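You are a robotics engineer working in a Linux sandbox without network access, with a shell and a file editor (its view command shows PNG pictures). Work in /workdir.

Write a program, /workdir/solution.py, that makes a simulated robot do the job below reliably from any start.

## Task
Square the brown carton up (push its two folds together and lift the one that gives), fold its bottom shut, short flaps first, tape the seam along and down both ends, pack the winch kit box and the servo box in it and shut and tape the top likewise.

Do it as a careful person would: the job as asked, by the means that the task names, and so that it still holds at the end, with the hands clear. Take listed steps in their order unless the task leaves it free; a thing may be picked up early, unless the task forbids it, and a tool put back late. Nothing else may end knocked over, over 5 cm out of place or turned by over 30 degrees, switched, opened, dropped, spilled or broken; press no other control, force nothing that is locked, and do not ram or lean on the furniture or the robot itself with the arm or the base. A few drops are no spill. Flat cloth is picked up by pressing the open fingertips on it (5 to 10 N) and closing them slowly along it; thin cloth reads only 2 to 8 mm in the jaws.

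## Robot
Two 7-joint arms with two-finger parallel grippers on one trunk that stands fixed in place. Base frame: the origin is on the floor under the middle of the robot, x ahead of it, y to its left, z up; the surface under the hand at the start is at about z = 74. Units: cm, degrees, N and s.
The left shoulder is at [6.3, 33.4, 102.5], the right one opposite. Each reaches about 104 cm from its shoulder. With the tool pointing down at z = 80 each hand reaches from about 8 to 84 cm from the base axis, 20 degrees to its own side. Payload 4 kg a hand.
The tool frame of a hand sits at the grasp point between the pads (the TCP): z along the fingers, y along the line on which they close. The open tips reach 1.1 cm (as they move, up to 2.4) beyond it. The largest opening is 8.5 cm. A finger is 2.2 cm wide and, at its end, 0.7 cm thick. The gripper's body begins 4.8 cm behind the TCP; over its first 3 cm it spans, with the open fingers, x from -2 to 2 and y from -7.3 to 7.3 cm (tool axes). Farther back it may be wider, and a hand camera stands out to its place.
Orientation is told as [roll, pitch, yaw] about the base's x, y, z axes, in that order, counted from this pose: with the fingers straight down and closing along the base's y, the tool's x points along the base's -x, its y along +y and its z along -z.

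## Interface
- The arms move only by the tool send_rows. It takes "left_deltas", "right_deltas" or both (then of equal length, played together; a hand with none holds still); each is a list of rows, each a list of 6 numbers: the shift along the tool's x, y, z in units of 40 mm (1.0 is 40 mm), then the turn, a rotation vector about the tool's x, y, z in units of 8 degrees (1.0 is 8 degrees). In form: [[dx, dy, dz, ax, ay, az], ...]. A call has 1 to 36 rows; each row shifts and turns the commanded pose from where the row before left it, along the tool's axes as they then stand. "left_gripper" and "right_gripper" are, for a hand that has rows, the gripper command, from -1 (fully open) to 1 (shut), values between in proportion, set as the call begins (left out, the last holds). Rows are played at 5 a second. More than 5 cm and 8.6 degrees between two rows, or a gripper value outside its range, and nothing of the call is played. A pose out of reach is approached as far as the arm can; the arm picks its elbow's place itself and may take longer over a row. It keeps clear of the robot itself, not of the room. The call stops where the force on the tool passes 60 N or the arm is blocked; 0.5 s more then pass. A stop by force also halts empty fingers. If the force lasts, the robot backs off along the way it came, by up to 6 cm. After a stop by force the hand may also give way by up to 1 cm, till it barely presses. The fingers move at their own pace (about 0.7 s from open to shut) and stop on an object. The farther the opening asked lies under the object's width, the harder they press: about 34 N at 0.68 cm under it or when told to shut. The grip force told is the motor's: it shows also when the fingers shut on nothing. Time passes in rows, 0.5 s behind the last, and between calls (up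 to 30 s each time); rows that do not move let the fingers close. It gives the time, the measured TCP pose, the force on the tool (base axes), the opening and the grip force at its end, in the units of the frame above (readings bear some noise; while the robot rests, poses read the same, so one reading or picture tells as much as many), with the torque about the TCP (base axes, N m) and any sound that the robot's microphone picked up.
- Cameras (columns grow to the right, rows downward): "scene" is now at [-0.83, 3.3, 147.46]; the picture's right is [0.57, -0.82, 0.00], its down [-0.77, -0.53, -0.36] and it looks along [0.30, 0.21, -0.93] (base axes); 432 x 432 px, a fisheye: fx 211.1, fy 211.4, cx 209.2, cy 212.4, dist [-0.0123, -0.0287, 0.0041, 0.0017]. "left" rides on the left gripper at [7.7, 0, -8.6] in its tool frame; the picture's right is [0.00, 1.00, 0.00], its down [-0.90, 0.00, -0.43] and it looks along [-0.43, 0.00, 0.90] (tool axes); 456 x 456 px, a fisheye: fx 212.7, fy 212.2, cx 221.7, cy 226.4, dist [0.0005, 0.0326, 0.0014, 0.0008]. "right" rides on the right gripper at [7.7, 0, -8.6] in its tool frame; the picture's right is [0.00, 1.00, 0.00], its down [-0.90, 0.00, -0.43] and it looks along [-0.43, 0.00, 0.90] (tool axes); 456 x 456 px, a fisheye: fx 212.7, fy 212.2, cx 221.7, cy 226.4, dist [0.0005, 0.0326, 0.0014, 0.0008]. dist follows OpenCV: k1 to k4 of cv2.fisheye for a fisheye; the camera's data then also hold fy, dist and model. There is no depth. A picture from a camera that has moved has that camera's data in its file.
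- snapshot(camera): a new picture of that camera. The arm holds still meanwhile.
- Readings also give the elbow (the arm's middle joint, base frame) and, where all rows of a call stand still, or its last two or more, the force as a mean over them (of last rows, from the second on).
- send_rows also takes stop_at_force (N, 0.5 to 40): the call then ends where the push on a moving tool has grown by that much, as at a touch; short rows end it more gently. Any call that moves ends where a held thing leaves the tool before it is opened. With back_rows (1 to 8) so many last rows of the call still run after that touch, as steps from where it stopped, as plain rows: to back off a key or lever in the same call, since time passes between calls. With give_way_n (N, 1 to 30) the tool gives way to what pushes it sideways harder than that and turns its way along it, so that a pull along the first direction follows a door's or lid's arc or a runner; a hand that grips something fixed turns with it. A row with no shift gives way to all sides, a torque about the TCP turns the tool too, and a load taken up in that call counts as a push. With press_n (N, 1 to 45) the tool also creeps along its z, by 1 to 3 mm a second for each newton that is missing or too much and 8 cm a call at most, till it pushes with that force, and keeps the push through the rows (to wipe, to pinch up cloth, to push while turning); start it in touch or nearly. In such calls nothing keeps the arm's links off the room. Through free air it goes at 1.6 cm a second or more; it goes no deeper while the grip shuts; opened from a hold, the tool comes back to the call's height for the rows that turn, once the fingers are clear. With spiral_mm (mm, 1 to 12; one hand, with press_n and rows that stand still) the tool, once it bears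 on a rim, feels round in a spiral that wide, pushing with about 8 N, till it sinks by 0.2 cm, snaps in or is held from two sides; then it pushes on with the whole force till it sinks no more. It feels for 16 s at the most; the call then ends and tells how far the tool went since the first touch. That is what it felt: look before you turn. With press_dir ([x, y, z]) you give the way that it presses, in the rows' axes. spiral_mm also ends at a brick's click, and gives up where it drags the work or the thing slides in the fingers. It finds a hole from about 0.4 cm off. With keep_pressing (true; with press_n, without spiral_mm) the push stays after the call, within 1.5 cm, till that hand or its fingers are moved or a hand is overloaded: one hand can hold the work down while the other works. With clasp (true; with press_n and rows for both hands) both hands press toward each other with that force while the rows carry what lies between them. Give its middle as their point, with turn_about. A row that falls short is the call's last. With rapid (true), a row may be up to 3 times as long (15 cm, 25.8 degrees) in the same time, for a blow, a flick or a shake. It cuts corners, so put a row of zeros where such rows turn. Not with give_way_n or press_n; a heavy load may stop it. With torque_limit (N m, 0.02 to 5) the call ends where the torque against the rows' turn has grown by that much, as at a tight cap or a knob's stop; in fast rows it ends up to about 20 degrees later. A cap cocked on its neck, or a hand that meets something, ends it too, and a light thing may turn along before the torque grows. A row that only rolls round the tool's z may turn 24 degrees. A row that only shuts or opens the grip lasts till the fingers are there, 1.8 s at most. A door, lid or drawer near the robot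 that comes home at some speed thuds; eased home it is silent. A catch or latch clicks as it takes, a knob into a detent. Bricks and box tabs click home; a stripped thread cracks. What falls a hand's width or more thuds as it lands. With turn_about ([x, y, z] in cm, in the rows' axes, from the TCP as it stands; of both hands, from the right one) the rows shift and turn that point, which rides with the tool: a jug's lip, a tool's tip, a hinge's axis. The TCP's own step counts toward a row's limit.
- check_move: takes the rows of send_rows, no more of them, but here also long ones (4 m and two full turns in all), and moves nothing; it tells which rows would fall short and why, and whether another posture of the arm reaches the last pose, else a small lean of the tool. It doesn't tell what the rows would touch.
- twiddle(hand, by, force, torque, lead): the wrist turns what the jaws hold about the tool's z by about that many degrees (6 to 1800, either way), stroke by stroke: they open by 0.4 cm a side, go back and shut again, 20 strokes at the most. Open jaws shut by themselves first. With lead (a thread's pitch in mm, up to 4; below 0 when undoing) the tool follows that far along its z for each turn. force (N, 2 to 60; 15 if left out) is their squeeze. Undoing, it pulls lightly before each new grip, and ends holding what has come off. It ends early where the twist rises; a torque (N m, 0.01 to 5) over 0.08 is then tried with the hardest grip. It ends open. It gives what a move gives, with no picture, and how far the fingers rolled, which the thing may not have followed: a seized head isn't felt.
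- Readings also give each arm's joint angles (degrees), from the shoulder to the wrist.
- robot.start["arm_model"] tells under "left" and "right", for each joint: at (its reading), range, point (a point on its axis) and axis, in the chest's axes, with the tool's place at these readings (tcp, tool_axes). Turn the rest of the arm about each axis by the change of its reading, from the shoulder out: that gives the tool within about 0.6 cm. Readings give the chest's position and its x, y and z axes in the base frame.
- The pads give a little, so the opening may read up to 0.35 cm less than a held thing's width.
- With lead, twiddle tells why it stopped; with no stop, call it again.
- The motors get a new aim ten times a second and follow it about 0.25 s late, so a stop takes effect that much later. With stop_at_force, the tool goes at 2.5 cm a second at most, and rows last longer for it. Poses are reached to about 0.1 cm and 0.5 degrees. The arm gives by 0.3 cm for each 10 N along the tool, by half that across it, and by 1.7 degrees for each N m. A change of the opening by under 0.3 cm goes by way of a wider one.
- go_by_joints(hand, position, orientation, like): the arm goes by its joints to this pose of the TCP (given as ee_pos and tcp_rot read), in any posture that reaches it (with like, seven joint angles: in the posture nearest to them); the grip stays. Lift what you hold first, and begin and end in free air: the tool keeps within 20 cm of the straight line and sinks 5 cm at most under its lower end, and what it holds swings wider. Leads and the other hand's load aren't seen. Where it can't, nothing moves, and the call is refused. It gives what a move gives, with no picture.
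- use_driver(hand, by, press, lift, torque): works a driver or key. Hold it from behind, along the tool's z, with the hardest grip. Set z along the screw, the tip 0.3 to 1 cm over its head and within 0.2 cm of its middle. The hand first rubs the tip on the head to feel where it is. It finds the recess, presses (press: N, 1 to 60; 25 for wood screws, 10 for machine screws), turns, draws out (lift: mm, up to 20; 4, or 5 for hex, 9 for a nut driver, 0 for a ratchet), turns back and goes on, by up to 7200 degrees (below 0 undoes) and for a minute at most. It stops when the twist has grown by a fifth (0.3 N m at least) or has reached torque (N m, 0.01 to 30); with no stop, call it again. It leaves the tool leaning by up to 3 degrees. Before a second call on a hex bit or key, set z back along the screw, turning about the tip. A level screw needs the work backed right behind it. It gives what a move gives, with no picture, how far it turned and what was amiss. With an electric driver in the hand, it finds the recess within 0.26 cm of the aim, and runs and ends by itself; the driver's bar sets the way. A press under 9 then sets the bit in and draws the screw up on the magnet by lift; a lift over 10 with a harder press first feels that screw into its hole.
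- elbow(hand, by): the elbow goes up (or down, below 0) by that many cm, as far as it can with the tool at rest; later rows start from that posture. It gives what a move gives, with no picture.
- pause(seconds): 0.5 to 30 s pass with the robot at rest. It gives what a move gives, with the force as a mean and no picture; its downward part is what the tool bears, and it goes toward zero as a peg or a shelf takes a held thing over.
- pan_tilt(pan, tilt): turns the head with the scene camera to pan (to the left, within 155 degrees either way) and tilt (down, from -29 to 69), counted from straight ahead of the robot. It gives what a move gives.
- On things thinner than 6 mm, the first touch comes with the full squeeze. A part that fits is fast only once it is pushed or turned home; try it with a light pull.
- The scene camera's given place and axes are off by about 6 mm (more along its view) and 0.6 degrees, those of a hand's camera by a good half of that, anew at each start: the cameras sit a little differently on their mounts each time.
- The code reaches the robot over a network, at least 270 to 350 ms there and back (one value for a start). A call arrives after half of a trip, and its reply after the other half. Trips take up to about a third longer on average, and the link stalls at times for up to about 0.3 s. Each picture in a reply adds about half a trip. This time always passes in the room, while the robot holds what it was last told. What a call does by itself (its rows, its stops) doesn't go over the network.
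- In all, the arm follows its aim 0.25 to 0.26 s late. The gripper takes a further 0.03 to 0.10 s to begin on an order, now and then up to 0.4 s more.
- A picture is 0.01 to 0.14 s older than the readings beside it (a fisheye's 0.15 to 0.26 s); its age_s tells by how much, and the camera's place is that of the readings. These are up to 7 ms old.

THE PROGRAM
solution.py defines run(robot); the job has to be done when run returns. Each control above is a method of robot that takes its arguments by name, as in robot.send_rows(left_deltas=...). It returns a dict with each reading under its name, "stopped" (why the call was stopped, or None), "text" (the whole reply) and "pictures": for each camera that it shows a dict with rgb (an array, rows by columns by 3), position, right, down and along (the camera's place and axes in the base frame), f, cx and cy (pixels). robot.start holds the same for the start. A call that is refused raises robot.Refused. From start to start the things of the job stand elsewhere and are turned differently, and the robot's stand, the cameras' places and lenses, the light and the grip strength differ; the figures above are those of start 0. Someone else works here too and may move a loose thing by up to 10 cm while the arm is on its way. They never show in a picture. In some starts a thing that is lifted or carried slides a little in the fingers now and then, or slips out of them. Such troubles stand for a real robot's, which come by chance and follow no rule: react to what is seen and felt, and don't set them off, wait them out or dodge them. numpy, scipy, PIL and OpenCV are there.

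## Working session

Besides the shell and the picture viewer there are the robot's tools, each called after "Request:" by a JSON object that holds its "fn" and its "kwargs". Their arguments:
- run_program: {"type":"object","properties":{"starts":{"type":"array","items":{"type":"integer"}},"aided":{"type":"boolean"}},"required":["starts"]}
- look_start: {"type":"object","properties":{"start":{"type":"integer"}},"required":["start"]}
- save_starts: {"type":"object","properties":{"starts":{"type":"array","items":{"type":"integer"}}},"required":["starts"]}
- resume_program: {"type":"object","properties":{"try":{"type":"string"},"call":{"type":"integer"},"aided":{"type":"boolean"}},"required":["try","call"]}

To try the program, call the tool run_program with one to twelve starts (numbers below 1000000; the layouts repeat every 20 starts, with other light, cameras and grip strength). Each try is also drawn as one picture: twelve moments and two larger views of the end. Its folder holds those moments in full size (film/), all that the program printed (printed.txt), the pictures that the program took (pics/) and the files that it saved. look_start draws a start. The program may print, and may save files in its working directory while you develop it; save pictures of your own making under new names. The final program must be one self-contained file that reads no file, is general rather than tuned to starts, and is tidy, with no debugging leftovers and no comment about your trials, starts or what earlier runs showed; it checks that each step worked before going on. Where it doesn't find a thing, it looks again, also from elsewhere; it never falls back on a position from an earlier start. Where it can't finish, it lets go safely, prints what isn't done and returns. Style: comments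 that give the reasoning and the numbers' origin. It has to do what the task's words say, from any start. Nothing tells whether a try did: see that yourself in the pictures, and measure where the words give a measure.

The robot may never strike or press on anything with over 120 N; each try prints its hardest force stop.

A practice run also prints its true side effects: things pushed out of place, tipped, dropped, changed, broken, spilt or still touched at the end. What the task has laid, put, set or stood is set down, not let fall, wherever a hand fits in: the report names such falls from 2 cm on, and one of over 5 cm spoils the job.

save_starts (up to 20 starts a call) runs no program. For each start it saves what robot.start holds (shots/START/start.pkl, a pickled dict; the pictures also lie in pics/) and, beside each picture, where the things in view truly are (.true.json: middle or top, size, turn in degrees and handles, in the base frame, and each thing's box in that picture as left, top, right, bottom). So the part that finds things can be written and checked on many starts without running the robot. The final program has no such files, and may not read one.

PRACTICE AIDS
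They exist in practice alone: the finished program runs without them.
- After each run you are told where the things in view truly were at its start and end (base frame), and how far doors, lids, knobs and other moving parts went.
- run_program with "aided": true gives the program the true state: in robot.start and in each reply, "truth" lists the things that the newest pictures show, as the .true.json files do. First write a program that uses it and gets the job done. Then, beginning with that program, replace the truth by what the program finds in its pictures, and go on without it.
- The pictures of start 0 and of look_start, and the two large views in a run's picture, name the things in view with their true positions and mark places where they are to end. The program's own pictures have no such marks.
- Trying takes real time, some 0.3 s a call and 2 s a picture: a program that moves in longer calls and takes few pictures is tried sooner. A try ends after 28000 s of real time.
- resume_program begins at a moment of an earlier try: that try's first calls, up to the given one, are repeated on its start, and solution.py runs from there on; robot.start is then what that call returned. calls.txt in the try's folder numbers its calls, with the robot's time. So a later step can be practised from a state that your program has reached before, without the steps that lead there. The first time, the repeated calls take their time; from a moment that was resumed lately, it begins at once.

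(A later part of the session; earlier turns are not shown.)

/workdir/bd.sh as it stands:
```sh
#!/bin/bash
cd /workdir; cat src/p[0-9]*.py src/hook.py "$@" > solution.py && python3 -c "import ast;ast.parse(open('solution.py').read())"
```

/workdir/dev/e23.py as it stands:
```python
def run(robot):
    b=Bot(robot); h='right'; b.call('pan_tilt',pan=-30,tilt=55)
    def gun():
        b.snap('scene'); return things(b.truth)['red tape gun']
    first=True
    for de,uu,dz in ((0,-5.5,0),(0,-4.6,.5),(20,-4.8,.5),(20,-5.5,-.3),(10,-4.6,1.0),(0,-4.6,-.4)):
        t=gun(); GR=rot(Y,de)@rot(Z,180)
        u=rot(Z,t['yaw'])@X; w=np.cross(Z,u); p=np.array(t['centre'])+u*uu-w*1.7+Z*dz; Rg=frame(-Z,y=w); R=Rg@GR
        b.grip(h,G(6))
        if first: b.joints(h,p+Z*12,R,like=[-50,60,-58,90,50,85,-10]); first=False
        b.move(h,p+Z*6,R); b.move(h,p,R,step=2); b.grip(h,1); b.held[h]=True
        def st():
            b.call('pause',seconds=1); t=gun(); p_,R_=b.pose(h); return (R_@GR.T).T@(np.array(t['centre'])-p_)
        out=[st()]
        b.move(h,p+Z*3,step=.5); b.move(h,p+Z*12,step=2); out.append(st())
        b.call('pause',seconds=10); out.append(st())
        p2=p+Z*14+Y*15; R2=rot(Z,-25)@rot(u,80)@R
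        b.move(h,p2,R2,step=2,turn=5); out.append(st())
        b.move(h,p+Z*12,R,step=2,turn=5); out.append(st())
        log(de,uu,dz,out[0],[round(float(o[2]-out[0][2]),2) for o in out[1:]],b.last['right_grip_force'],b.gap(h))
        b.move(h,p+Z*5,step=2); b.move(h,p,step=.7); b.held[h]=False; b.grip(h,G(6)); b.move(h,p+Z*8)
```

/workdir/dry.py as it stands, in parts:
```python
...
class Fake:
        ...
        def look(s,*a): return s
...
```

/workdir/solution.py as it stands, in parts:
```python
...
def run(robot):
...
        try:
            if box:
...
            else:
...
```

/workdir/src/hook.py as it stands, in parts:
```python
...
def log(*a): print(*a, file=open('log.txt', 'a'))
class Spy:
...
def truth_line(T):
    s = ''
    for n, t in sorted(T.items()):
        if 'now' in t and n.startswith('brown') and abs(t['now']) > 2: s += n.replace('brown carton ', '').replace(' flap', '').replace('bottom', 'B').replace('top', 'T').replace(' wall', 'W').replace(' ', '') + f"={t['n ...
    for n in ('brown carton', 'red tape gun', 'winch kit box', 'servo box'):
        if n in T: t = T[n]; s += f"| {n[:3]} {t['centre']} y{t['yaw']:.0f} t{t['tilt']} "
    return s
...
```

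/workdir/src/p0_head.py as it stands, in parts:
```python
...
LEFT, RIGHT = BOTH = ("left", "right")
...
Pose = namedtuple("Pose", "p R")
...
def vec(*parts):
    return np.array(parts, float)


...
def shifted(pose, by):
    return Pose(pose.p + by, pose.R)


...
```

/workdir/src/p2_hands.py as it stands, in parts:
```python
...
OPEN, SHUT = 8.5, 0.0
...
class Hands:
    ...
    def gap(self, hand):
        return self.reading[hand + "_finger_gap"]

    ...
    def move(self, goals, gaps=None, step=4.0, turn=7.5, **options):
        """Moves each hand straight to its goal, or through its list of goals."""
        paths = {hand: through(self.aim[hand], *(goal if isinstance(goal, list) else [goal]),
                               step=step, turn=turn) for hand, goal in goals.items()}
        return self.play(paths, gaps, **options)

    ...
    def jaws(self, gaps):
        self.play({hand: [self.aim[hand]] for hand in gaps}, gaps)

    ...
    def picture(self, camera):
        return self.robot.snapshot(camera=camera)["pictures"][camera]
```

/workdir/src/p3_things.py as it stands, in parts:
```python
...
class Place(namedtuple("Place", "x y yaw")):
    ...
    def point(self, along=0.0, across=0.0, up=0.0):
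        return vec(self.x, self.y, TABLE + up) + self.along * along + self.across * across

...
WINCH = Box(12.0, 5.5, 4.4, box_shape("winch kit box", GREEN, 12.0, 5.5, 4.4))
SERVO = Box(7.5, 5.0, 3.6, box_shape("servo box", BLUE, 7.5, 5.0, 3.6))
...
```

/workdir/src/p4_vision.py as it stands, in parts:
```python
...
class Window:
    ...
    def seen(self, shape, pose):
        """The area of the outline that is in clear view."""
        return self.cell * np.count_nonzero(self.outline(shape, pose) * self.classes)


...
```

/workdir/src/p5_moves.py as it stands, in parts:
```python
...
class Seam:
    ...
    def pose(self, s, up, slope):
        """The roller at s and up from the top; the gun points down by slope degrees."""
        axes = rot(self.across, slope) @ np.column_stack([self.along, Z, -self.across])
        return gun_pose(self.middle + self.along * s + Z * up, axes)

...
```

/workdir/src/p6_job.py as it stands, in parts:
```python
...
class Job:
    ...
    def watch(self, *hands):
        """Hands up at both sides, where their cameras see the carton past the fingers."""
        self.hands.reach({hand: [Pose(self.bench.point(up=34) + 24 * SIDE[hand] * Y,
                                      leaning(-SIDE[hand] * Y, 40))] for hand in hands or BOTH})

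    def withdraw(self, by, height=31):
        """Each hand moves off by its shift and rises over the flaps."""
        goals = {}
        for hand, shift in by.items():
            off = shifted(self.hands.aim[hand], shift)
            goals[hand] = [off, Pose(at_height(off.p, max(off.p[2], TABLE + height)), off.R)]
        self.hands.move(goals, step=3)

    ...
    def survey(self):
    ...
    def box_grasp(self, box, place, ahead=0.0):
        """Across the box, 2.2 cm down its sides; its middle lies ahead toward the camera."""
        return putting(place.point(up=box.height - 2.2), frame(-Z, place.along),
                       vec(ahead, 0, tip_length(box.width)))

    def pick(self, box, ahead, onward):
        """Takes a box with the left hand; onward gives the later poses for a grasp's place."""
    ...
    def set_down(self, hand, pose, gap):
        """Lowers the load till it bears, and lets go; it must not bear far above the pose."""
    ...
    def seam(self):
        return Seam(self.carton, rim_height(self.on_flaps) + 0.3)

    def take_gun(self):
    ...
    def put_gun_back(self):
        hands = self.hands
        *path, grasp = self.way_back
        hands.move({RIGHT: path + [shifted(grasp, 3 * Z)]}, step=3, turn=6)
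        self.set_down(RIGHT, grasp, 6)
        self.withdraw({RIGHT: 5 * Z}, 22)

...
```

```bash
cd /workdir
cat > tmp/x_dist.py <<'E'

def run(robot):
    r = Spy(robot); r.verbose = False; job = Job(r); hands = job.hands
    def rel(hand, name, tag):
        hands.picture(hand); t = r.seen.get(name); P = hands.pose(hand)
        log('REL', f"{r.last['time_s']:.0f}s", name[:5], tag, t and (np.round(P.R.T @ (vec(*t['centre']) - P.p), 1), t['centre'], t['yaw'], t['tilt']), 'g', hands.gap(hand), r.last[hand + '_grip_force'])
    def tr(tag):
        job.eyes.look(); log('TRUE', tag, truth_line(r.truth))
    job.survey(); log('TRUE survey', truth_line(r.truth))
    job.carton = job.bench._replace(yaw=12.0); job.find_carton = lambda *a, **k: None
    for box in (WINCH, SERVO, None):
        hand, name = (LEFT, box.shape.name) if box else (RIGHT, 'red tape gun')
        try:
            if box:
                way = lambda place: [shifted(job.box_grasp(box, place, 1.45), 7 * Z), Pose(job.bench.point(along=27, up=26), job.box_grasp(box, place, 1.45).R)]
                place = job.pick(box, 1.45, way); g = job.way_back[0]; rel(hand, name, 'grip')
                hands.move({LEFT: way(place)}, step=2); rel(hand, name, 'top')
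                hands.move({LEFT: [shifted(way(place)[1], -20 * Y), way(place)[1], way(place)[0]]}, step=2); rel(hand, name, 'back')
                job.set_down(LEFT, g, box.width + 2); job.withdraw({LEFT: 5 * Z}, 17)
            else:
                job.watch(LEFT); job.take_gun(); rel(hand, name, 'top')
                hands.move({RIGHT: [job.seam().pose(10, 5, 90), job.seam().pose(-5, 5, 60), job.way_back[0]]}, step=1); rel(hand, name, 'later')
                job.put_gun_back()
        except Trouble as e:
            log('TROUBLE', name, e, r.last['time_s'], r.last[hand + '_ee_pos'], hands.gap(hand), r.last['text'][-300:].replace('\n', '|'))
            rel(hand, name, 'after'); tr('after')
            hands.loaded.discard(hand); hands.jaws({hand: OPEN}); job.withdraw({hand: 5 * Z}, 20)
    job.watch(); tr('end')
E
./bd.sh tmp/x_dist.py
```

```text
(no output)
```

Request:
{"fn": "run_program", "kwargs": {"starts": [21,22,23,25,26,27,28,29,30,31,33,34], "aided": true}}

```text
start 21: the program ran to its end; ended at 156 s after 62 calls; force stops 0; side effects: none; picture: runs/057_start21/film.png
truly, at the start (base frame, cm): brown carton middle [47.6, 2.1, 74.2], turned -105.0 degrees; winch kit box middle [38.6, 22.6, 76.2], turned 123.0 degrees; brown carton inside top [43.3, 3.3, 81.8], turned -105.0 degrees; servo box middle [59.7, 21.8, 75.8], turned 121.0 degrees; brown carton back bottom flap middle [35.1, -10.0, 75.1], turned to 0.0 degrees (shut 90.0, open 0.0); brown carton back wall middle [43.6, -12.4, 75.1], turned to 178.0 degrees (shut 90.0, open 0.0); brown carton front bottom flap middle [39.1, 4.4, 74.2], turned to 0.0 degrees (shut 90.0, open 0.0); brown carton left bottom flap middle [40.4, 7.7, 74.8], turned to 0.0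 degrees (shut 90.0, open 0.0); brown carton left wall middle [48.6, 5.5, 74.8], turned to 2.0 degrees (shut 90.0, open 0.0); brown carton back top flap middle [52.2, -14.7, 75.1], turned to 0.0 degrees (shut 90.0, open 0.0); brown carton front top flap middle [56.2, -0.3, 74.2], turned to 0.0 degrees (shut 90.0, open 0.0); teal club t-shirt middle [80.1, 33.1, 77.8]; brown carton left top flap middle [56.7, 3.2, 74.8], turned to 0.0 degrees (shut 90.0, open 0.0)
truly, at the end (base frame, cm): brown carton middle [47.6, 2.1, 74.2], turned -105.0 degrees; winch kit box middle [38.9, 22.7, 76.2], turned 123.0 degrees; brown carton inside top [43.3, 3.3, 81.8], turned -105.0 degrees; servo box middle [60.1, 21.8, 75.8], turned 121.0 degrees; red tape gun middle [49.0, -43.6, 76.9], turned 22.0 degrees; brown carton left bottom flap middle [40.4, 7.7, 74.8], turned to 0.0 degrees (shut 90.0, open 0.0); brown carton left wall middle [48.6, 5.5, 74.8], turned to 2.0 degrees (shut 90.0, open 0.0); brown carton front bottom flap middle [39.1, 4.4, 74.2], turned to 0.0 degrees (shut 90.0, open 0.0); brown carton left top flap middle [56.7, 3.2, 74.8], turned to 0.0 degrees (shut 90.0, open 0.0); brown carton front top flap middle [56.2, -0.3, 74.2], turned to 0.0 degrees (shut 90.0, open 0.0); brown carton back bottom flap middle [35.1, -10.0, 75.1], turned to 0.0 degrees (shut 90.0, open 0.0); brown carton right top flap middle [50.9, -18.0, 74.4], turned to -0.0 degrees (shut 90.0, open 0.0); brown carton back wall middle [43.6, -12.4, 75.1], turned to 178.0 degrees (shut 90.0, open 0.0); brown carton right wall middle [42.7, -15.8, 74.4], turned to 2.0 degrees (shut 90.0, open 0.0); brown carton back top flap middle [52.2, -14.7, 75.1], turned to 0.0 degrees (shut 90.0, open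 0.0); brown carton right bottom flap middle [34.5, -13.5, 74.4], turned to -0.0 degrees (shut 90.0, open 0.0)
truly, parts that move: brown carton back bottom flap turns from 90 (shut) to 0 (open) degrees: 0 at the start, 0 to 0 on the way, 0 at the end; brown carton back wall turns from 90 (shut) to 0 (open) degrees: 178 at the start, 178 to 178 on the way, 178 at the end; brown carton front bottom flap turns from 90 (shut) to 0 (open) degrees: 0 at the start, 0 to 0 on the way, 0 at the end; brown carton left bottom flap turns from 90 (shut) to 0 (open) degrees: 0 at the start, 0 to 0 on the way, 0 at the end; brown carton left wall turns from 90 (shut) to 0 (open) degrees: 2 at the start, 2 to 2 on the way, 2 at the end; brown carton back top flap turns from 90 (shut) to 0 (open) degrees: 0 at the start, 0 to 0 on the way, 0 at the end; brown carton front top flap turns from 90 (shut) to 0 (open) degrees: 0 at the start, 0 to 0 on the way, 0 at the end; brown carton left top flap turns from 90 (shut) to 0 (open) degrees: 0 at the start, 0 to 0 on the way, 0 at the end

start 22: the program ran to its end; ended at 172 s after 65 calls; force stops 0; side effects: none; picture: runs/057_start22/film.png
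truly, at the start (base frame, cm): brown carton middle [49.7, -8.7, 74.2], turned -98.0 degrees; winch kit box middle [59.0, 20.4, 76.2], turned 9.0 degrees; brown carton inside top [45.3, -8.1, 81.8], turned -98.0 degrees; servo box middle [64.3, 9.2, 75.8], turned -25.0 degrees; brown carton back wall middle [47.7, -23.6, 75.1], turned to 178.0 degrees (shut 90.0, open 0.0); brown carton back top flap middle [56.6, -24.8, 75.1], turned to 0.0 degrees (shut 90.0, open 0.0); brown carton back bottom flap middle [38.9, -22.4, 75.1], turned to 0.0 degrees (shut 90.0, open 0.0); brown carton front top flap middle [58.5, -9.9, 74.2], turned to 0.0 degrees (shut 90.0, open 0.0); brown carton left wall middle [50.2, -5.3, 74.8], turned to 2.0 degrees (shut 90.0, open 0.0); brown carton front bottom flap middle [40.9, -7.6, 74.2], turned to 0.0 degrees (shut 90.0, open 0.0); brown carton left bottom flap middle [41.8, -4.1, 74.8], turned to 0.0 degrees (shut 90.0, open 0.0); brown carton left top flap middle [58.6, -6.4, 74.8], turned to 0.0 degrees (shut 90.0, open 0.0); red tape gun middle [53.1, -48.4, 76.9], turned 10.0 degrees; teal club t-shirt middle [85.1, 23.2, 77.8]; carton leaflet middle [88.2, -25.4, 87.3], turned -91.0 degrees
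truly, at the end (base frame, cm): brown carton middle [49.7, -8.7, 74.2], turned -98.0 degrees; winch kit box middle [58.9, 20.6, 76.2], turned 10.0 degrees; brown carton inside top [45.3, -8.1, 81.8], turned -98.0 degrees; servo box middle [64.4, 9.3, 75.8], turned -25.0 degrees; red tape gun middle [53.0, -48.3, 76.9], turned 10.0 degrees; brown carton right wall middle [47.3, -27.1, 74.4], turned to 2.0 degrees (shut 90.0, open 0.0); brown carton back wall middle [47.7, -23.6, 75.1], turned to 178.0 degrees (shut 90.0, open 0.0); brown carton right top flap middle [55.7, -28.2, 74.4], turned to -0.0 degrees (shut 90.0, open 0.0); brown carton right bottom flap middle [38.9, -26.0, 74.4], turned to -0.0 degrees (shut 90.0, open 0.0); brown carton left bottom flap middle [41.8, -4.1, 74.8], turned to 0.0 degrees (shut 90.0, open 0.0); brown carton left wall middle [50.2, -5.3, 74.8], turned to 2.0 degrees (shut 90.0, open 0.0); brown carton back top flap middle [56.6, -24.8, 75.1], turned to 0.0 degrees (shut 90.0, open 0.0); brown carton back bottom flap middle [38.9, -22.4, 75.1], turned to 0.0 degrees (shut 90.0, open 0.0); brown carton front bottom flap middle [40.9, -7.6, 74.2], turned to 0.0 degrees (shut 90.0, open 0.0); brown carton left top flap middle [58.6, -6.4, 74.8], turned to 0.0 degrees (shut 90.0, open 0.0); brown carton front top flap middle [58.5, -9.9, 74.2], turned to 0.0 degrees (shut 90.0, open 0.0)
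truly, parts that move: brown carton back wall turns from 90 (shut) to 0 (open) degrees: 178 at the start, 178 to 178 on the way, 178 at the end; brown carton back top flap turns from 90 (shut) to 0 (open) degrees: 0 at the start, 0 to 0 on the way, 0 at the end; brown carton back bottom flap turns from 90 (shut) to 0 (open) degrees: 0 at the start, 0 to 0 on the way, 0 at the end; brown carton front top flap turns from 90 (shut) to 0 (open) degrees: 0 at the start, 0 to 0 on the way, 0 at the end; brown carton left wall turns from 90 (shut) to 0 (open) degrees: 2 at the start, 2 to 2 on the way, 2 at the end; brown carton front bottom flap turns from 90 (shut) to 0 (open) degrees: 0 at the start, 0 to 0 on the way, 0 at the end; brown carton left bottom flap turns from 90 (shut) to 0 (open) degrees: 0 at the start, 0 to 0 on the way, 0 at the end; brown carton left top flap turns from 90 (shut) to 0 (open) degrees: 0 at the start, 0 to 0 on the way, 0 at the end

start 23: the program ran to its end; ended at 165 s after 64 calls; force stops 0; side effects: none; picture: runs/057_start23/film.png
truly, at the start (base frame, cm): brown carton middle [50.9, -20.9, 74.2], turned -94.0 degrees; winch kit box middle [44.1, 13.4, 76.2], turned 13.0 degrees; brown carton inside top [46.4, -20.6, 81.8], turned -94.0 degrees; servo box middle [63.0, 11.5, 75.8], turned -165.0 degrees; brown carton back wall middle [49.7, -35.9, 75.1], turned to 178.0 degrees (shut 90.0, open 0.0); brown carton back bottom flap middle [40.8, -35.2, 75.1], turned to 0.0 degrees (shut 90.0, open 0.0); brown carton back top flap middle [58.5, -36.5, 75.1], turned to 0.0 degrees (shut 90.0, open 0.0); red tape gun middle [54.0, -55.6, 76.9], turned 20.0 degrees; brown carton front bottom flap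 middle [42.0, -20.2, 74.2], turned to 0.0 degrees (shut 90.0, open 0.0); brown carton front top flap middle [59.7, -21.6, 74.2], turned to 0.0 degrees (shut 90.0, open 0.0); brown carton left wall middle [51.1, -17.4, 74.8], turned to 2.0 degrees (shut 90.0, open 0.0); brown carton left bottom flap middle [42.7, -16.7, 74.8], turned to 0.0 degrees (shut 90.0, open 0.0); brown carton left top flap middle [59.6, -18.1, 74.8], turned to 0.0 degrees (shut 90.0, open 0.0); teal club t-shirt middle [85.1, 18.1, 77.8]; carton leaflet middle [88.2, -30.8, 87.3], turned -105.0 degrees
truly, at the end (base frame, cm): brown carton middle [50.9, -20.9, 74.2], turned -94.0 degrees; winch kit box middle [44.2, 13.6, 76.2], turned 14.0 degrees; brown carton inside top [46.4, -20.6, 81.8], turned -94.0 degrees; servo box middle [63.3, 11.7, 75.8], turned -165.0 degrees; brown carton back wall middle [49.7, -35.9, 75.1], turned to 178.0 degrees (shut 90.0, open 0.0); brown carton back bottom flap middle [40.8, -35.2, 75.1], turned to 0.0 degrees (shut 90.0, open 0.0); brown carton right wall middle [49.4, -39.4, 74.4], turned to 2.0 degrees (shut 90.0, open 0.0); brown carton right bottom flap middle [40.9, -38.7, 74.4], turned to -0.0 degrees (shut 90.0, open 0.0); brown carton back top flap middle [58.5, -36.5, 75.1], turned to 0.0 degrees (shut 90.0, open 0.0); brown carton right top flap middle [57.9, -40.0, 74.4], turned to -0.0 degrees (shut 90.0, open 0.0); red tape gun middle [54.0, -56.0, 76.9], turned 22.0 degrees; brown carton front bottom flap middle [42.0, -20.2, 74.2], turned to 0.0 degrees (shut 90.0, open 0.0); brown carton left wall middle [51.1, -17.4, 74.8], turned to 2.0 degrees (shut 90.0, open 0.0); brown carton left bottom flap middle [42.7, -16.7, 74.8], turned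 to 0.0 degrees (shut 90.0, open 0.0); brown carton front top flap middle [59.7, -21.6, 74.2], turned to 0.0 degrees (shut 90.0, open 0.0); brown carton left top flap middle [59.6, -18.1, 74.8], turned to 0.0 degrees (shut 90.0, open 0.0)
truly, parts that move: brown carton back wall turns from 90 (shut) to 0 (open) degrees: 178 at the start, 178 to 178 on the way, 178 at the end; brown carton back bottom flap turns from 90 (shut) to 0 (open) degrees: 0 at the start, 0 to 0 on the way, 0 at the end; brown carton back top flap turns from 90 (shut) to 0 (open) degrees: 0 at the start, 0 to 0 on the way, 0 at the end; brown carton front bottom flap turns from 90 (shut) to 0 (open) degrees: 0 at the start, 0 to 0 on the way, 0 at the end; brown carton front top flap turns from 90 (shut) to 0 (open) degrees: 0 at the start, 0 to 0 on the way, 0 at the end; brown carton left wall turns from 90 (shut) to 0 (open) degrees: 2 at the start, 2 to 2 on the way, 2 at the end; brown carton left bottom flap turns from 90 (shut) to 0 (open) degrees: 0 at the start, 0 to 0 on the way, 0 at the end; brown carton left top flap turns from 90 (shut) to 0 (open) degrees: 0 at the start, 0 to 0 on the way, 0 at the end

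start 25: the program ran to its end; ended at 150 s after 62 calls; force stops 0; side effects: none; picture: runs/057_start25/film.png
truly, at the start (base frame, cm): brown carton middle [44.7, 0.0, 74.2], turned -77.0 degrees; winch kit box middle [33.9, 19.9, 76.2], turned 39.0 degrees; brown carton inside top [40.3, -1.0, 81.8], turned -77.0 degrees; servo box middle [47.7, 33.0, 75.8], turned -143.0 degrees; brown carton left wall middle [43.9, 3.4, 74.8], turned to 2.0 degrees (shut 90.0, open 0.0); brown carton back wall middle [48.1, -14.6, 75.1], turned to 178.0 degrees (shut 90.0, open 0.0); brown carton front bottom flap middle [36.0, -2.0, 74.2], turned to 0.0 degrees (shut 90.0, open 0.0); brown carton front top flap middle [53.3, 2.0, 74.2], turned to 0.0 degrees (shut 90.0, open 0.0); brown carton left bottom flap middle [35.6, 1.5, 74.8], turned to 0.0 degrees (shut 90.0, open 0.0); brown carton back bottom flap middle [39.5, -16.6, 75.1], turned to 0.0 degrees (shut 90.0, open 0.0); brown carton left top flap middle [52.1, 5.4, 74.8], turned to 0.0 degrees (shut 90.0, open 0.0); brown carton back top flap middle [56.8, -12.6, 75.1], turned to 0.0 degrees (shut 90.0, open 0.0); carton leaflet middle [77.2, -11.8, 87.3], turned -83.0 degrees; red tape gun middle [43.3, -35.1, 76.9], turned 14.0 degrees; teal club t-shirt middle [75.1, 33.2, 77.8]
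truly, at the end (base frame, cm): brown carton middle [44.7, 0.0, 74.2], turned -77.0 degrees; winch kit box middle [33.8, 19.9, 76.2], turned 40.0 degrees; brown carton inside top [40.3, -1.0, 81.8], turned -77.0 degrees; servo box middle [47.7, 33.2, 75.8], turned -144.0 degrees; red tape gun middle [43.3, -34.9, 76.9], turned 14.0 degrees; brown carton left wall middle [43.9, 3.4, 74.8], turned to 2.0 degrees (shut 90.0, open 0.0); brown carton left bottom flap middle [35.6, 1.5, 74.8], turned to 0.0 degrees (shut 90.0, open 0.0); brown carton right bottom flap middle [40.7, -20.0, 74.4], turned to -0.0 degrees (shut 90.0, open 0.0); brown carton left top flap middle [52.1, 5.4, 74.8], turned to 0.0 degrees (shut 90.0, open 0.0); brown carton front bottom flap middle [36.0, -2.0, 74.2], turned to 0.0 degrees (shut 90.0, open 0.0); brown carton back bottom flap middle [39.5, -16.6, 75.1], turned to 0.0 degrees (shut 90.0, open 0.0); brown carton front top flap middle [53.3, 2.0, 74.2], turned to 0.0 degrees (shut 90.0, open 0.0); brown carton back wall middle [48.1, -14.6, 75.1], turned to 178.0 degrees (shut 90.0, open 0.0); brown carton right top flap middle [57.2, -16.1, 74.4], turned to -0.0 degrees (shut 90.0, open 0.0); brown carton back top flap middle [56.8, -12.6, 75.1], turned to 0.0 degrees (shut 90.0, open 0.0)
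truly, parts that move: brown carton left wall turns from 90 (shut) to 0 (open) degrees: 2 at the start, 2 to 2 on the way, 2 at the end; brown carton back wall turns from 90 (shut) to 0 (open) degrees: 178 at the start, 178 to 178 on the way, 178 at the end; brown carton front bottom flap turns from 90 (shut) to 0 (open) degrees: 0 at the start, 0 to 0 on the way, 0 at the end; brown carton front top flap turns from 90 (shut) to 0 (open) degrees: 0 at the start, 0 to 0 on the way, 0 at the end; brown carton left bottom flap turns from 90 (shut) to 0 (open) degrees: 0 at the start, 0 to 0 on the way, 0 at the end; brown carton back bottom flap turns from 90 (shut) to 0 (open) degrees: 0 at the start, 0 to 0 on the way, 0 at the end; brown carton left top flap turns from 90 (shut) to 0 (open) degrees: 0 at the start, 0 to 0 on the way, 0 at the end; brown carton back top flap turns from 90 (shut) to 0 (open) degrees: 0 at the start, 0 to 0 on the way, 0 at the end

start 26: the program ran to its end; ended at 172 s after 68 calls; force stops 0; side effects: none; picture: runs/057_start26/film.png
truly, at the start (base frame, cm): winch kit box middle [40.1, 3.4, 76.2], turned -172.0 degrees; brown carton inside top [47.7, -12.6, 81.8], turned -110.0 degrees; servo box middle [41.7, 13.4, 75.8], turned 92.0 degrees; brown carton back wall middle [46.8, -28.2, 75.1], turned to 178.0 degrees (shut 90.0, open 0.0); brown carton back top flap middle [55.1, -31.3, 75.1], turned to 0.0 degrees (shut 90.0, open 0.0); brown carton back bottom flap middle [38.4, -25.2, 75.1], turned to 0.0 degrees (shut 90.0, open 0.0); brown carton left wall middle [53.1, -10.8, 74.8], turned to 2.0 degrees (shut 90.0, open 0.0); brown carton front top flap middle [60.2, -17.2, 74.2], turned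 to 0.0 degrees (shut 90.0, open 0.0); brown carton front bottom flap middle [43.5, -11.1, 74.2], turned to 0.0 degrees (shut 90.0, open 0.0); brown carton left top flap middle [61.1, -13.7, 74.8], turned to 0.0 degrees (shut 90.0, open 0.0); brown carton left bottom flap middle [45.1, -8.0, 74.8], turned to 0.0 degrees (shut 90.0, open 0.0); red tape gun middle [47.4, -53.1, 76.9], turned 0.0 degrees; carton leaflet middle [83.2, -34.8, 87.3], turned -97.0 degrees
truly, at the end (base frame, cm): brown carton middle [51.9, -14.1, 74.2], turned -110.0 degrees; winch kit box middle [39.7, 3.6, 76.2], turned -173.0 degrees; brown carton inside top [47.7, -12.6, 81.8], turned -110.0 degrees; servo box middle [41.8, 15.5, 75.8], turned 92.0 degrees; brown carton right wall middle [45.6, -31.6, 74.4], turned to 2.0 degrees (shut 90.0, open 0.0); brown carton back wall middle [46.8, -28.2, 75.1], turned to 178.0 degrees (shut 90.0, open 0.0); brown carton right bottom flap middle [37.6, -28.7, 74.4], turned to -0.0 degrees (shut 90.0, open 0.0); brown carton right top flap middle [53.6, -34.4, 74.4], turned to -0.0 degrees (shut 90.0, open 0.0); red tape gun middle [48.0, -53.1, 76.9], turned 0.0 degrees; brown carton back bottom flap middle [38.4, -25.2, 75.1], turned to 0.0 degrees (shut 90.0, open 0.0); brown carton back top flap middle [55.1, -31.3, 75.1], turned to 0.0 degrees (shut 90.0, open 0.0); brown carton left bottom flap middle [45.1, -8.0, 74.8], turned to 0.0 degrees (shut 90.0, open 0.0); brown carton front bottom flap middle [43.5, -11.1, 74.2], turned to 0.0 degrees (shut 90.0, open 0.0); brown carton left wall middle [53.1, -10.8, 74.8], turned to 2.0 degrees (shut 90.0, open 0.0); brown carton front top flap middle [60.2, -17.2, 74.2], turned to 0.0 degrees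 (shut 90.0, open 0.0); brown carton left top flap middle [61.1, -13.7, 74.8], turned to 0.0 degrees (shut 90.0, open 0.0)
truly, parts that move: brown carton back wall turns from 90 (shut) to 0 (open) degrees: 178 at the start, 178 to 178 on the way, 178 at the end; brown carton back top flap turns from 90 (shut) to 0 (open) degrees: 0 at the start, 0 to 0 on the way, 0 at the end; brown carton back bottom flap turns from 90 (shut) to 0 (open) degrees: 0 at the start, 0 to 0 on the way, 0 at the end; brown carton left wall turns from 90 (shut) to 0 (open) degrees: 2 at the start, 2 to 2 on the way, 2 at the end; brown carton front top flap turns from 90 (shut) to 0 (open) degrees: 0 at the start, 0 to 0 on the way, 0 at the end; brown carton front bottom flap turns from 90 (shut) to 0 (open) degrees: 0 at the start, 0 to 0 on the way, 0 at the end; brown carton left top flap turns from 90 (shut) to 0 (open) degrees: 0 at the start, 0 to 0 on the way, 0 at the end; brown carton left bottom flap turns from 90 (shut) to 0 (open) degrees: 0 at the start, 0 to 0 on the way, 0 at the end

start 27: the program ran to its end; ended at 164 s after 63 calls; force stops 0; side effects: none; picture: runs/057_start27/film.png
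truly, at the start (base frame, cm): brown carton middle [46.2, -6.5, 74.2], turned -103.0 degrees; winch kit box middle [44.0, 14.2, 76.2], turned 142.0 degrees; brown carton inside top [41.8, -5.5, 81.8], turned -103.0 degrees; servo box middle [59.4, 15.8, 75.8], turned 103.0 degrees; brown carton back top flap middle [51.4, -23.1, 75.1], turned to 0.0 degrees (shut 90.0, open 0.0); brown carton back wall middle [42.7, -21.1, 75.1], turned to 178.0 degrees (shut 90.0, open 0.0); brown carton front top flap middle [54.8, -8.5, 74.2], turned to 0.0 degrees (shut 90.0, open 0.0); brown carton left top flap middle [55.2, -5.0, 74.8], turned to 0.0 degrees (shut 90.0, open 0.0); brown carton left wall middle [47.0, -3.1, 74.8], turned to 2.0 degrees (shut 90.0, open 0.0); brown carton back bottom flap middle [34.1, -19.1, 75.1], turned to 0.0 degrees (shut 90.0, open 0.0); brown carton front bottom flap middle [37.5, -4.5, 74.2], turned to 0.0 degrees (shut 90.0, open 0.0); brown carton left bottom flap middle [38.7, -1.1, 74.8], turned to 0.0 degrees (shut 90.0, open 0.0); carton leaflet middle [79.8, -26.3, 87.3], turned -86.0 degrees; red tape gun middle [48.9, -51.4, 76.9], turned 5.0 degrees; teal club t-shirt middle [80.1, 23.1, 77.8]
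truly, at the end (base frame, cm): brown carton middle [46.2, -6.5, 74.2], turned -103.0 degrees; winch kit box middle [43.9, 14.3, 76.2], turned 141.0 degrees; brown carton inside top [41.8, -5.5, 81.8], turned -103.0 degrees; servo box middle [59.4, 15.6, 75.8], turned 104.0 degrees; red tape gun middle [48.7, -51.3, 76.9], turned 6.0 degrees; brown carton left bottom flap middle [38.7, -1.1, 74.8], turned to 0.0 degrees (shut 90.0, open 0.0); brown carton left wall middle [47.0, -3.1, 74.8], turned to 2.0 degrees (shut 90.0, open 0.0); brown carton right wall middle [41.9, -24.5, 74.4], turned to 2.0 degrees (shut 90.0, open 0.0); brown carton right top flap middle [50.2, -26.5, 74.4], turned to -0.0 degrees (shut 90.0, open 0.0); brown carton back wall middle [42.7, -21.1, 75.1], turned to 178.0 degrees (shut 90.0, open 0.0); brown carton back top flap middle [51.4, -23.1, 75.1], turned to 0.0 degrees (shut 90.0, open 0.0); brown carton front bottom flap middle [37.5, -4.5, 74.2], turned to 0.0 degrees (shut 90.0, open 0.0); brown carton right bottom flap middle [33.7, -22.6, 74.4], turned to -0.0 degrees (shut 90.0, open 0.0); brown carton left top flap middle [55.2, -5.0, 74.8], turned to 0.0 degrees (shut 90.0, open 0.0); brown carton back bottom flap middle [34.1, -19.1, 75.1], turned to 0.0 degrees (shut 90.0, open 0.0); brown carton front top flap middle [54.8, -8.5, 74.2], turned to 0.0 degrees (shut 90.0, open 0.0)
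truly, parts that move: brown carton back top flap turns from 90 (shut) to 0 (open) degrees: 0 at the start, 0 to 0 on the way, 0 at the end; brown carton back wall turns from 90 (shut) to 0 (open) degrees: 178 at the start, 178 to 178 on the way, 178 at the end; brown carton front top flap turns from 90 (shut) to 0 (open) degrees: 0 at the start, 0 to 0 on the way, 0 at the end; brown carton left top flap turns from 90 (shut) to 0 (open) degrees: 0 at the start, 0 to 0 on the way, 0 at the end; brown carton left wall turns from 90 (shut) to 0 (open) degrees: 2 at the start, 2 to 2 on the way, 2 at the end; brown carton back bottom flap turns from 90 (shut) to 0 (open) degrees: 0 at the start, 0 to 0 on the way, 0 at the end; brown carton front bottom flap turns from 90 (shut) to 0 (open) degrees: 0 at the start, 0 to 0 on the way, 0 at the end; brown carton left bottom flap turns from 90 (shut) to 0 (open) degrees: 0 at the start, 0 to 0 on the way, 0 at the end

start 28: the program ran to its end; ended at 161 s after 62 calls; force stops 0; side effects: none; picture: runs/057_start28/film.png
truly, at the start (base frame, cm): brown carton middle [49.6, 1.4, 74.2], turned -94.0 degrees; winch kit box middle [33.9, 28.1, 76.2], turned -65.0 degrees; brown carton inside top [45.1, 1.7, 81.8], turned -94.0 degrees; servo box middle [55.6, 27.2, 75.8], turned -74.0 degrees; brown carton back wall middle [48.5, -13.6, 75.1], turned to 178.0 degrees (shut 90.0, open 0.0); brown carton back bottom flap middle [39.6, -12.9, 75.1], turned to 0.0 degrees (shut 90.0, open 0.0); brown carton back top flap middle [57.3, -14.2, 75.1], turned to 0.0 degrees (shut 90.0, open 0.0); brown carton front bottom flap middle [40.7, 2.0, 74.2], turned to 0.0 degrees (shut 90.0, open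 0.0); teal club t-shirt middle [75.1, 33.1, 77.8]; brown carton left bottom flap middle [41.4, 5.5, 74.8], turned to 0.0 degrees (shut 90.0, open 0.0); brown carton left wall middle [49.9, 4.9, 74.8], turned to 2.0 degrees (shut 90.0, open 0.0); brown carton front top flap middle [58.5, 0.7, 74.2], turned to 0.0 degrees (shut 90.0, open 0.0); brown carton left top flap middle [58.3, 4.2, 74.8], turned to 0.0 degrees (shut 90.0, open 0.0); carton leaflet middle [78.7, -9.9, 87.3], turned -107.0 degrees; red tape gun middle [45.5, -45.9, 76.9], turned 18.0 degrees
truly, at the end (base frame, cm): brown carton middle [49.6, 1.4, 74.2], turned -94.0 degrees; winch kit box middle [34.0, 28.3, 76.2], turned -65.0 degrees; brown carton inside top [45.1, 1.7, 81.8], turned -94.0 degrees; servo box middle [55.7, 27.4, 75.8], turned -74.0 degrees; red tape gun middle [45.8, -46.0, 76.9], turned 17.0 degrees; brown carton left bottom flap middle [41.4, 5.5, 74.8], turned to 0.0 degrees (shut 90.0, open 0.0); brown carton front bottom flap middle [40.7, 2.0, 74.2], turned to 0.0 degrees (shut 90.0, open 0.0); brown carton left wall middle [49.9, 4.9, 74.8], turned to 2.0 degrees (shut 90.0, open 0.0); brown carton left top flap middle [58.3, 4.2, 74.8], turned to 0.0 degrees (shut 90.0, open 0.0); brown carton right bottom flap middle [39.7, -16.4, 74.4], turned to -0.0 degrees (shut 90.0, open 0.0); brown carton back bottom flap middle [39.6, -12.9, 75.1], turned to 0.0 degrees (shut 90.0, open 0.0); brown carton front top flap middle [58.5, 0.7, 74.2], turned to 0.0 degrees (shut 90.0, open 0.0); brown carton right wall middle [48.2, -17.1, 74.4], turned to 2.0 degrees (shut 90.0, open 0.0); brown carton back wall middle [48.5, -13.6, 75.1], turned to 178.0 degrees (shut 90.0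, open 0.0); brown carton right top flap middle [56.7, -17.7, 74.4], turned to -0.0 degrees (shut 90.0, open 0.0)
truly, parts that move: brown carton back wall turns from 90 (shut) to 0 (open) degrees: 178 at the start, 178 to 178 on the way, 178 at the end; brown carton back bottom flap turns from 90 (shut) to 0 (open) degrees: 0 at the start, 0 to 0 on the way, 0 at the end; brown carton back top flap turns from 90 (shut) to 0 (open) degrees: 0 at the start, 0 to 0 on the way, 0 at the end; brown carton front bottom flap turns from 90 (shut) to 0 (open) degrees: 0 at the start, 0 to 0 on the way, 0 at the end; brown carton left bottom flap turns from 90 (shut) to 0 (open) degrees: 0 at the start, 0 to 0 on the way, 0 at the end; brown carton left wall turns from 90 (shut) to 0 (open) degrees: 2 at the start, 2 to 2 on the way, 2 at the end; brown carton front top flap turns from 90 (shut) to 0 (open) degrees: 0 at the start, 0 to 0 on the way, 0 at the end; brown carton left top flap turns from 90 (shut) to 0 (open) degrees: 0 at the start, 0 to 0 on the way, 0 at the end

start 29: the program ran to its end; ended at 172 s after 64 calls; force stops 0; side effects: none; picture: runs/057_start29/film.png
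truly, at the start (base frame, cm): brown carton middle [49.3, -5.7, 74.2], turned -89.0 degrees; winch kit box middle [34.0, 11.0, 76.2], turned -11.0 degrees; brown carton inside top [44.9, -5.7, 81.8], turned -89.0 degrees; servo box middle [42.3, 20.9, 75.8], turned 145.0 degrees; brown carton back wall middle [49.5, -20.6, 75.1], turned to 178.0 degrees (shut 90.0, open 0.0); brown carton back top flap middle [58.4, -20.5, 75.1], turned to 0.0 degrees (shut 90.0, open 0.0); brown carton back bottom flap middle [40.6, -20.8, 75.1], turned to 0.0 degrees (shut 90.0, open 0.0); brown carton front top flap middle [58.2, -5.5, 74.2], turned to 0.0 degrees (shut 90.0, open 0.0); brown carton front bottom flap middle [40.4, -5.8, 74.2], turned to 0.0 degrees (shut 90.0, open 0.0); brown carton left wall middle [49.3, -2.1, 74.8], turned to 2.0 degrees (shut 90.0, open 0.0); carton leaflet middle [78.7, -16.4, 87.3], turned -85.0 degrees; brown carton left top flap middle [57.8, -2.0, 74.8], turned to 0.0 degrees (shut 90.0, open 0.0); brown carton left bottom flap middle [40.8, -2.3, 74.8], turned to 0.0 degrees (shut 90.0, open 0.0); red tape gun middle [44.6, -47.5, 76.9], turned 24.0 degrees; teal club t-shirt middle [75.1, 28.2, 77.8]
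truly, at the end (base frame, cm): brown carton middle [49.3, -5.7, 74.2], turned -89.0 degrees; winch kit box middle [33.9, 10.9, 76.2], turned -11.0 degrees; brown carton inside top [44.9, -5.7, 81.8], turned -89.0 degrees; servo box middle [42.4, 20.9, 75.8], turned 146.0 degrees; red tape gun middle [44.7, -47.5, 76.9], turned 24.0 degrees; brown carton left bottom flap middle [40.8, -2.3, 74.8], turned to 0.0 degrees (shut 90.0, open 0.0); brown carton right bottom flap middle [41.1, -24.3, 74.4], turned to -0.0 degrees (shut 90.0, open 0.0); brown carton left wall middle [49.3, -2.1, 74.8], turned to 2.0 degrees (shut 90.0, open 0.0); brown carton back bottom flap middle [40.6, -20.8, 75.1], turned to 0.0 degrees (shut 90.0, open 0.0); brown carton front bottom flap middle [40.4, -5.8, 74.2], turned to 0.0 degrees (shut 90.0, open 0.0); brown carton right wall middle [49.6, -24.2, 74.4], turned to 2.0 degrees (shut 90.0, open 0.0); brown carton back wall middle [49.5, -20.6, 75.1], turned to 178.0 degrees (shut 90.0, open 0.0); brown carton left top flap middle [57.8, -2.0, 74.8], turned to 0.0 degrees (shut 90.0, open 0.0); brown carton right top flap middle [58.0, -24.0, 74.4], turned to -0.0 degrees (shut 90.0, open 0.0); brown carton back top flap middle [58.4, -20.5, 75.1], turned to 0.0 degrees (shut 90.0, open 0.0); brown carton front top flap middle [58.2, -5.5, 74.2], turned to 0.0 degrees (shut 90.0, open 0.0)
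truly, parts that move: brown carton back wall turns from 90 (shut) to 0 (open) degrees: 178 at the start, 178 to 178 on the way, 178 at the end; brown carton back top flap turns from 90 (shut) to 0 (open) degrees: 0 at the start, 0 to 0 on the way, 0 at the end; brown carton back bottom flap turns from 90 (shut) to 0 (open) degrees: 0 at the start, 0 to 0 on the way, 0 at the end; brown carton front top flap turns from 90 (shut) to 0 (open) degrees: 0 at the start, 0 to 0 on the way, 0 at the end; brown carton front bottom flap turns from 90 (shut) to 0 (open) degrees: 0 at the start, 0 to 0 on the way, 0 at the end; brown carton left wall turns from 90 (shut) to 0 (open) degrees: 2 at the start, 2 to 2 on the way, 2 at the end; brown carton left top flap turns from 90 (shut) to 0 (open) degrees: 0 at the start, 0 to 0 on the way, 0 at the end; brown carton left bottom flap turns from 90 (shut) to 0 (open) degrees: 0 at the start, 0 to 0 on the way, 0 at the end

start 30: the program ran to its end; ended at 167 s after 64 calls; force stops 0; side effects: none; picture: runs/057_start30/film.png
truly, at the start (base frame, cm): brown carton middle [35.5, -1.2, 74.2], turned -66.0 degrees; winch kit box middle [38.3, 20.2, 76.2], turned -20.0 degrees; brown carton inside top [31.4, -3.0, 81.8], turned -66.0 degrees; servo box middle [42.9, 33.4, 75.8], turned -145.0 degrees; carton leaflet middle [68.3, -6.6, 87.3], turned -76.0 degrees; brown carton back top flap middle [49.6, -11.4, 75.1], turned to 0.0 degrees (shut 90.0, open 0.0); brown carton back wall middle [41.5, -14.9, 75.1], turned to 178.0 degrees (shut 90.0, open 0.0); brown carton front top flap middle [43.6, 2.4, 74.2], turned to 0.0 degrees (shut 90.0, open 0.0); brown carton left top flap middle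 [41.9, 5.4, 74.8], turned to 0.0 degrees (shut 90.0, open 0.0); brown carton back bottom flap middle [33.3, -18.5, 75.1], turned to 0.0 degrees (shut 90.0, open 0.0); brown carton left wall middle [34.1, 2.1, 74.8], turned to 2.0 degrees (shut 90.0, open 0.0); brown carton front bottom flap middle [27.3, -4.7, 74.2], turned to 0.0 degrees (shut 90.0, open 0.0); brown carton left bottom flap middle [26.3, -1.3, 74.8], turned to 0.0 degrees (shut 90.0, open 0.0); teal club t-shirt middle [70.1, 33.2, 77.8]; red tape gun middle [43.5, -43.2, 76.9], turned -4.0 degrees
truly, at the end (base frame, cm): brown carton middle [35.5, -1.2, 74.2], turned -66.0 degrees; winch kit box middle [38.5, 20.1, 76.2], turned -19.0 degrees; brown carton inside top [31.4, -3.0, 81.8], turned -66.0 degrees; servo box middle [43.0, 33.4, 75.8], turned -146.0 degrees; red tape gun middle [43.4, -43.1, 76.9], turned -4.0 degrees; brown carton left top flap middle [41.9, 5.4, 74.8], turned to 0.0 degrees (shut 90.0, open 0.0); brown carton left wall middle [34.1, 2.1, 74.8], turned to 2.0 degrees (shut 90.0, open 0.0); brown carton front top flap middle [43.6, 2.4, 74.2], turned to 0.0 degrees (shut 90.0, open 0.0); brown carton left bottom flap middle [26.3, -1.3, 74.8], turned to 0.0 degrees (shut 90.0, open 0.0); brown carton right bottom flap middle [35.1, -21.5, 74.4], turned to -0.0 degrees (shut 90.0, open 0.0); brown carton front bottom flap middle [27.3, -4.7, 74.2], turned to 0.0 degrees (shut 90.0, open 0.0); brown carton back bottom flap middle [33.3, -18.5, 75.1], turned to 0.0 degrees (shut 90.0, open 0.0); brown carton right wall middle [42.9, -18.2, 74.4], turned to 2.0 degrees (shut 90.0, open 0.0); brown carton back wall middle [41.5, -14.9, 75.1], turned to 178.0 degrees (shut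 90.0, open 0.0); brown carton back top flap middle [49.6, -11.4, 75.1], turned to 0.0 degrees (shut 90.0, open 0.0); carton leaflet middle [68.3, -6.6, 87.3], turned -76.0 degrees
truly, parts that move: brown carton back top flap turns from 90 (shut) to 0 (open) degrees: 0 at the start, 0 to 0 on the way, 0 at the end; brown carton back wall turns from 90 (shut) to 0 (open) degrees: 178 at the start, 178 to 178 on the way, 178 at the end; brown carton front top flap turns from 90 (shut) to 0 (open) degrees: 0 at the start, 0 to 0 on the way, 0 at the end; brown carton left top flap turns from 90 (shut) to 0 (open) degrees: 0 at the start, 0 to 0 on the way, 0 at the end; brown carton back bottom flap turns from 90 (shut) to 0 (open) degrees: 0 at the start, 0 to 0 on the way, 0 at the end; brown carton left wall turns from 90 (shut) to 0 (open) degrees: 2 at the start, 2 to 2 on the way, 2 at the end; brown carton front bottom flap turns from 90 (shut) to 0 (open) degrees: 0 at the start, 0 to 0 on the way, 0 at the end; brown carton left bottom flap turns from 90 (shut) to 0 (open) degrees: 0 at the start, 0 to 0 on the way, 0 at the end

start 31: the program ran to its end; ended at 183 s after 65 calls; force stops 0; side effects: none; picture: runs/057_start31/film.png
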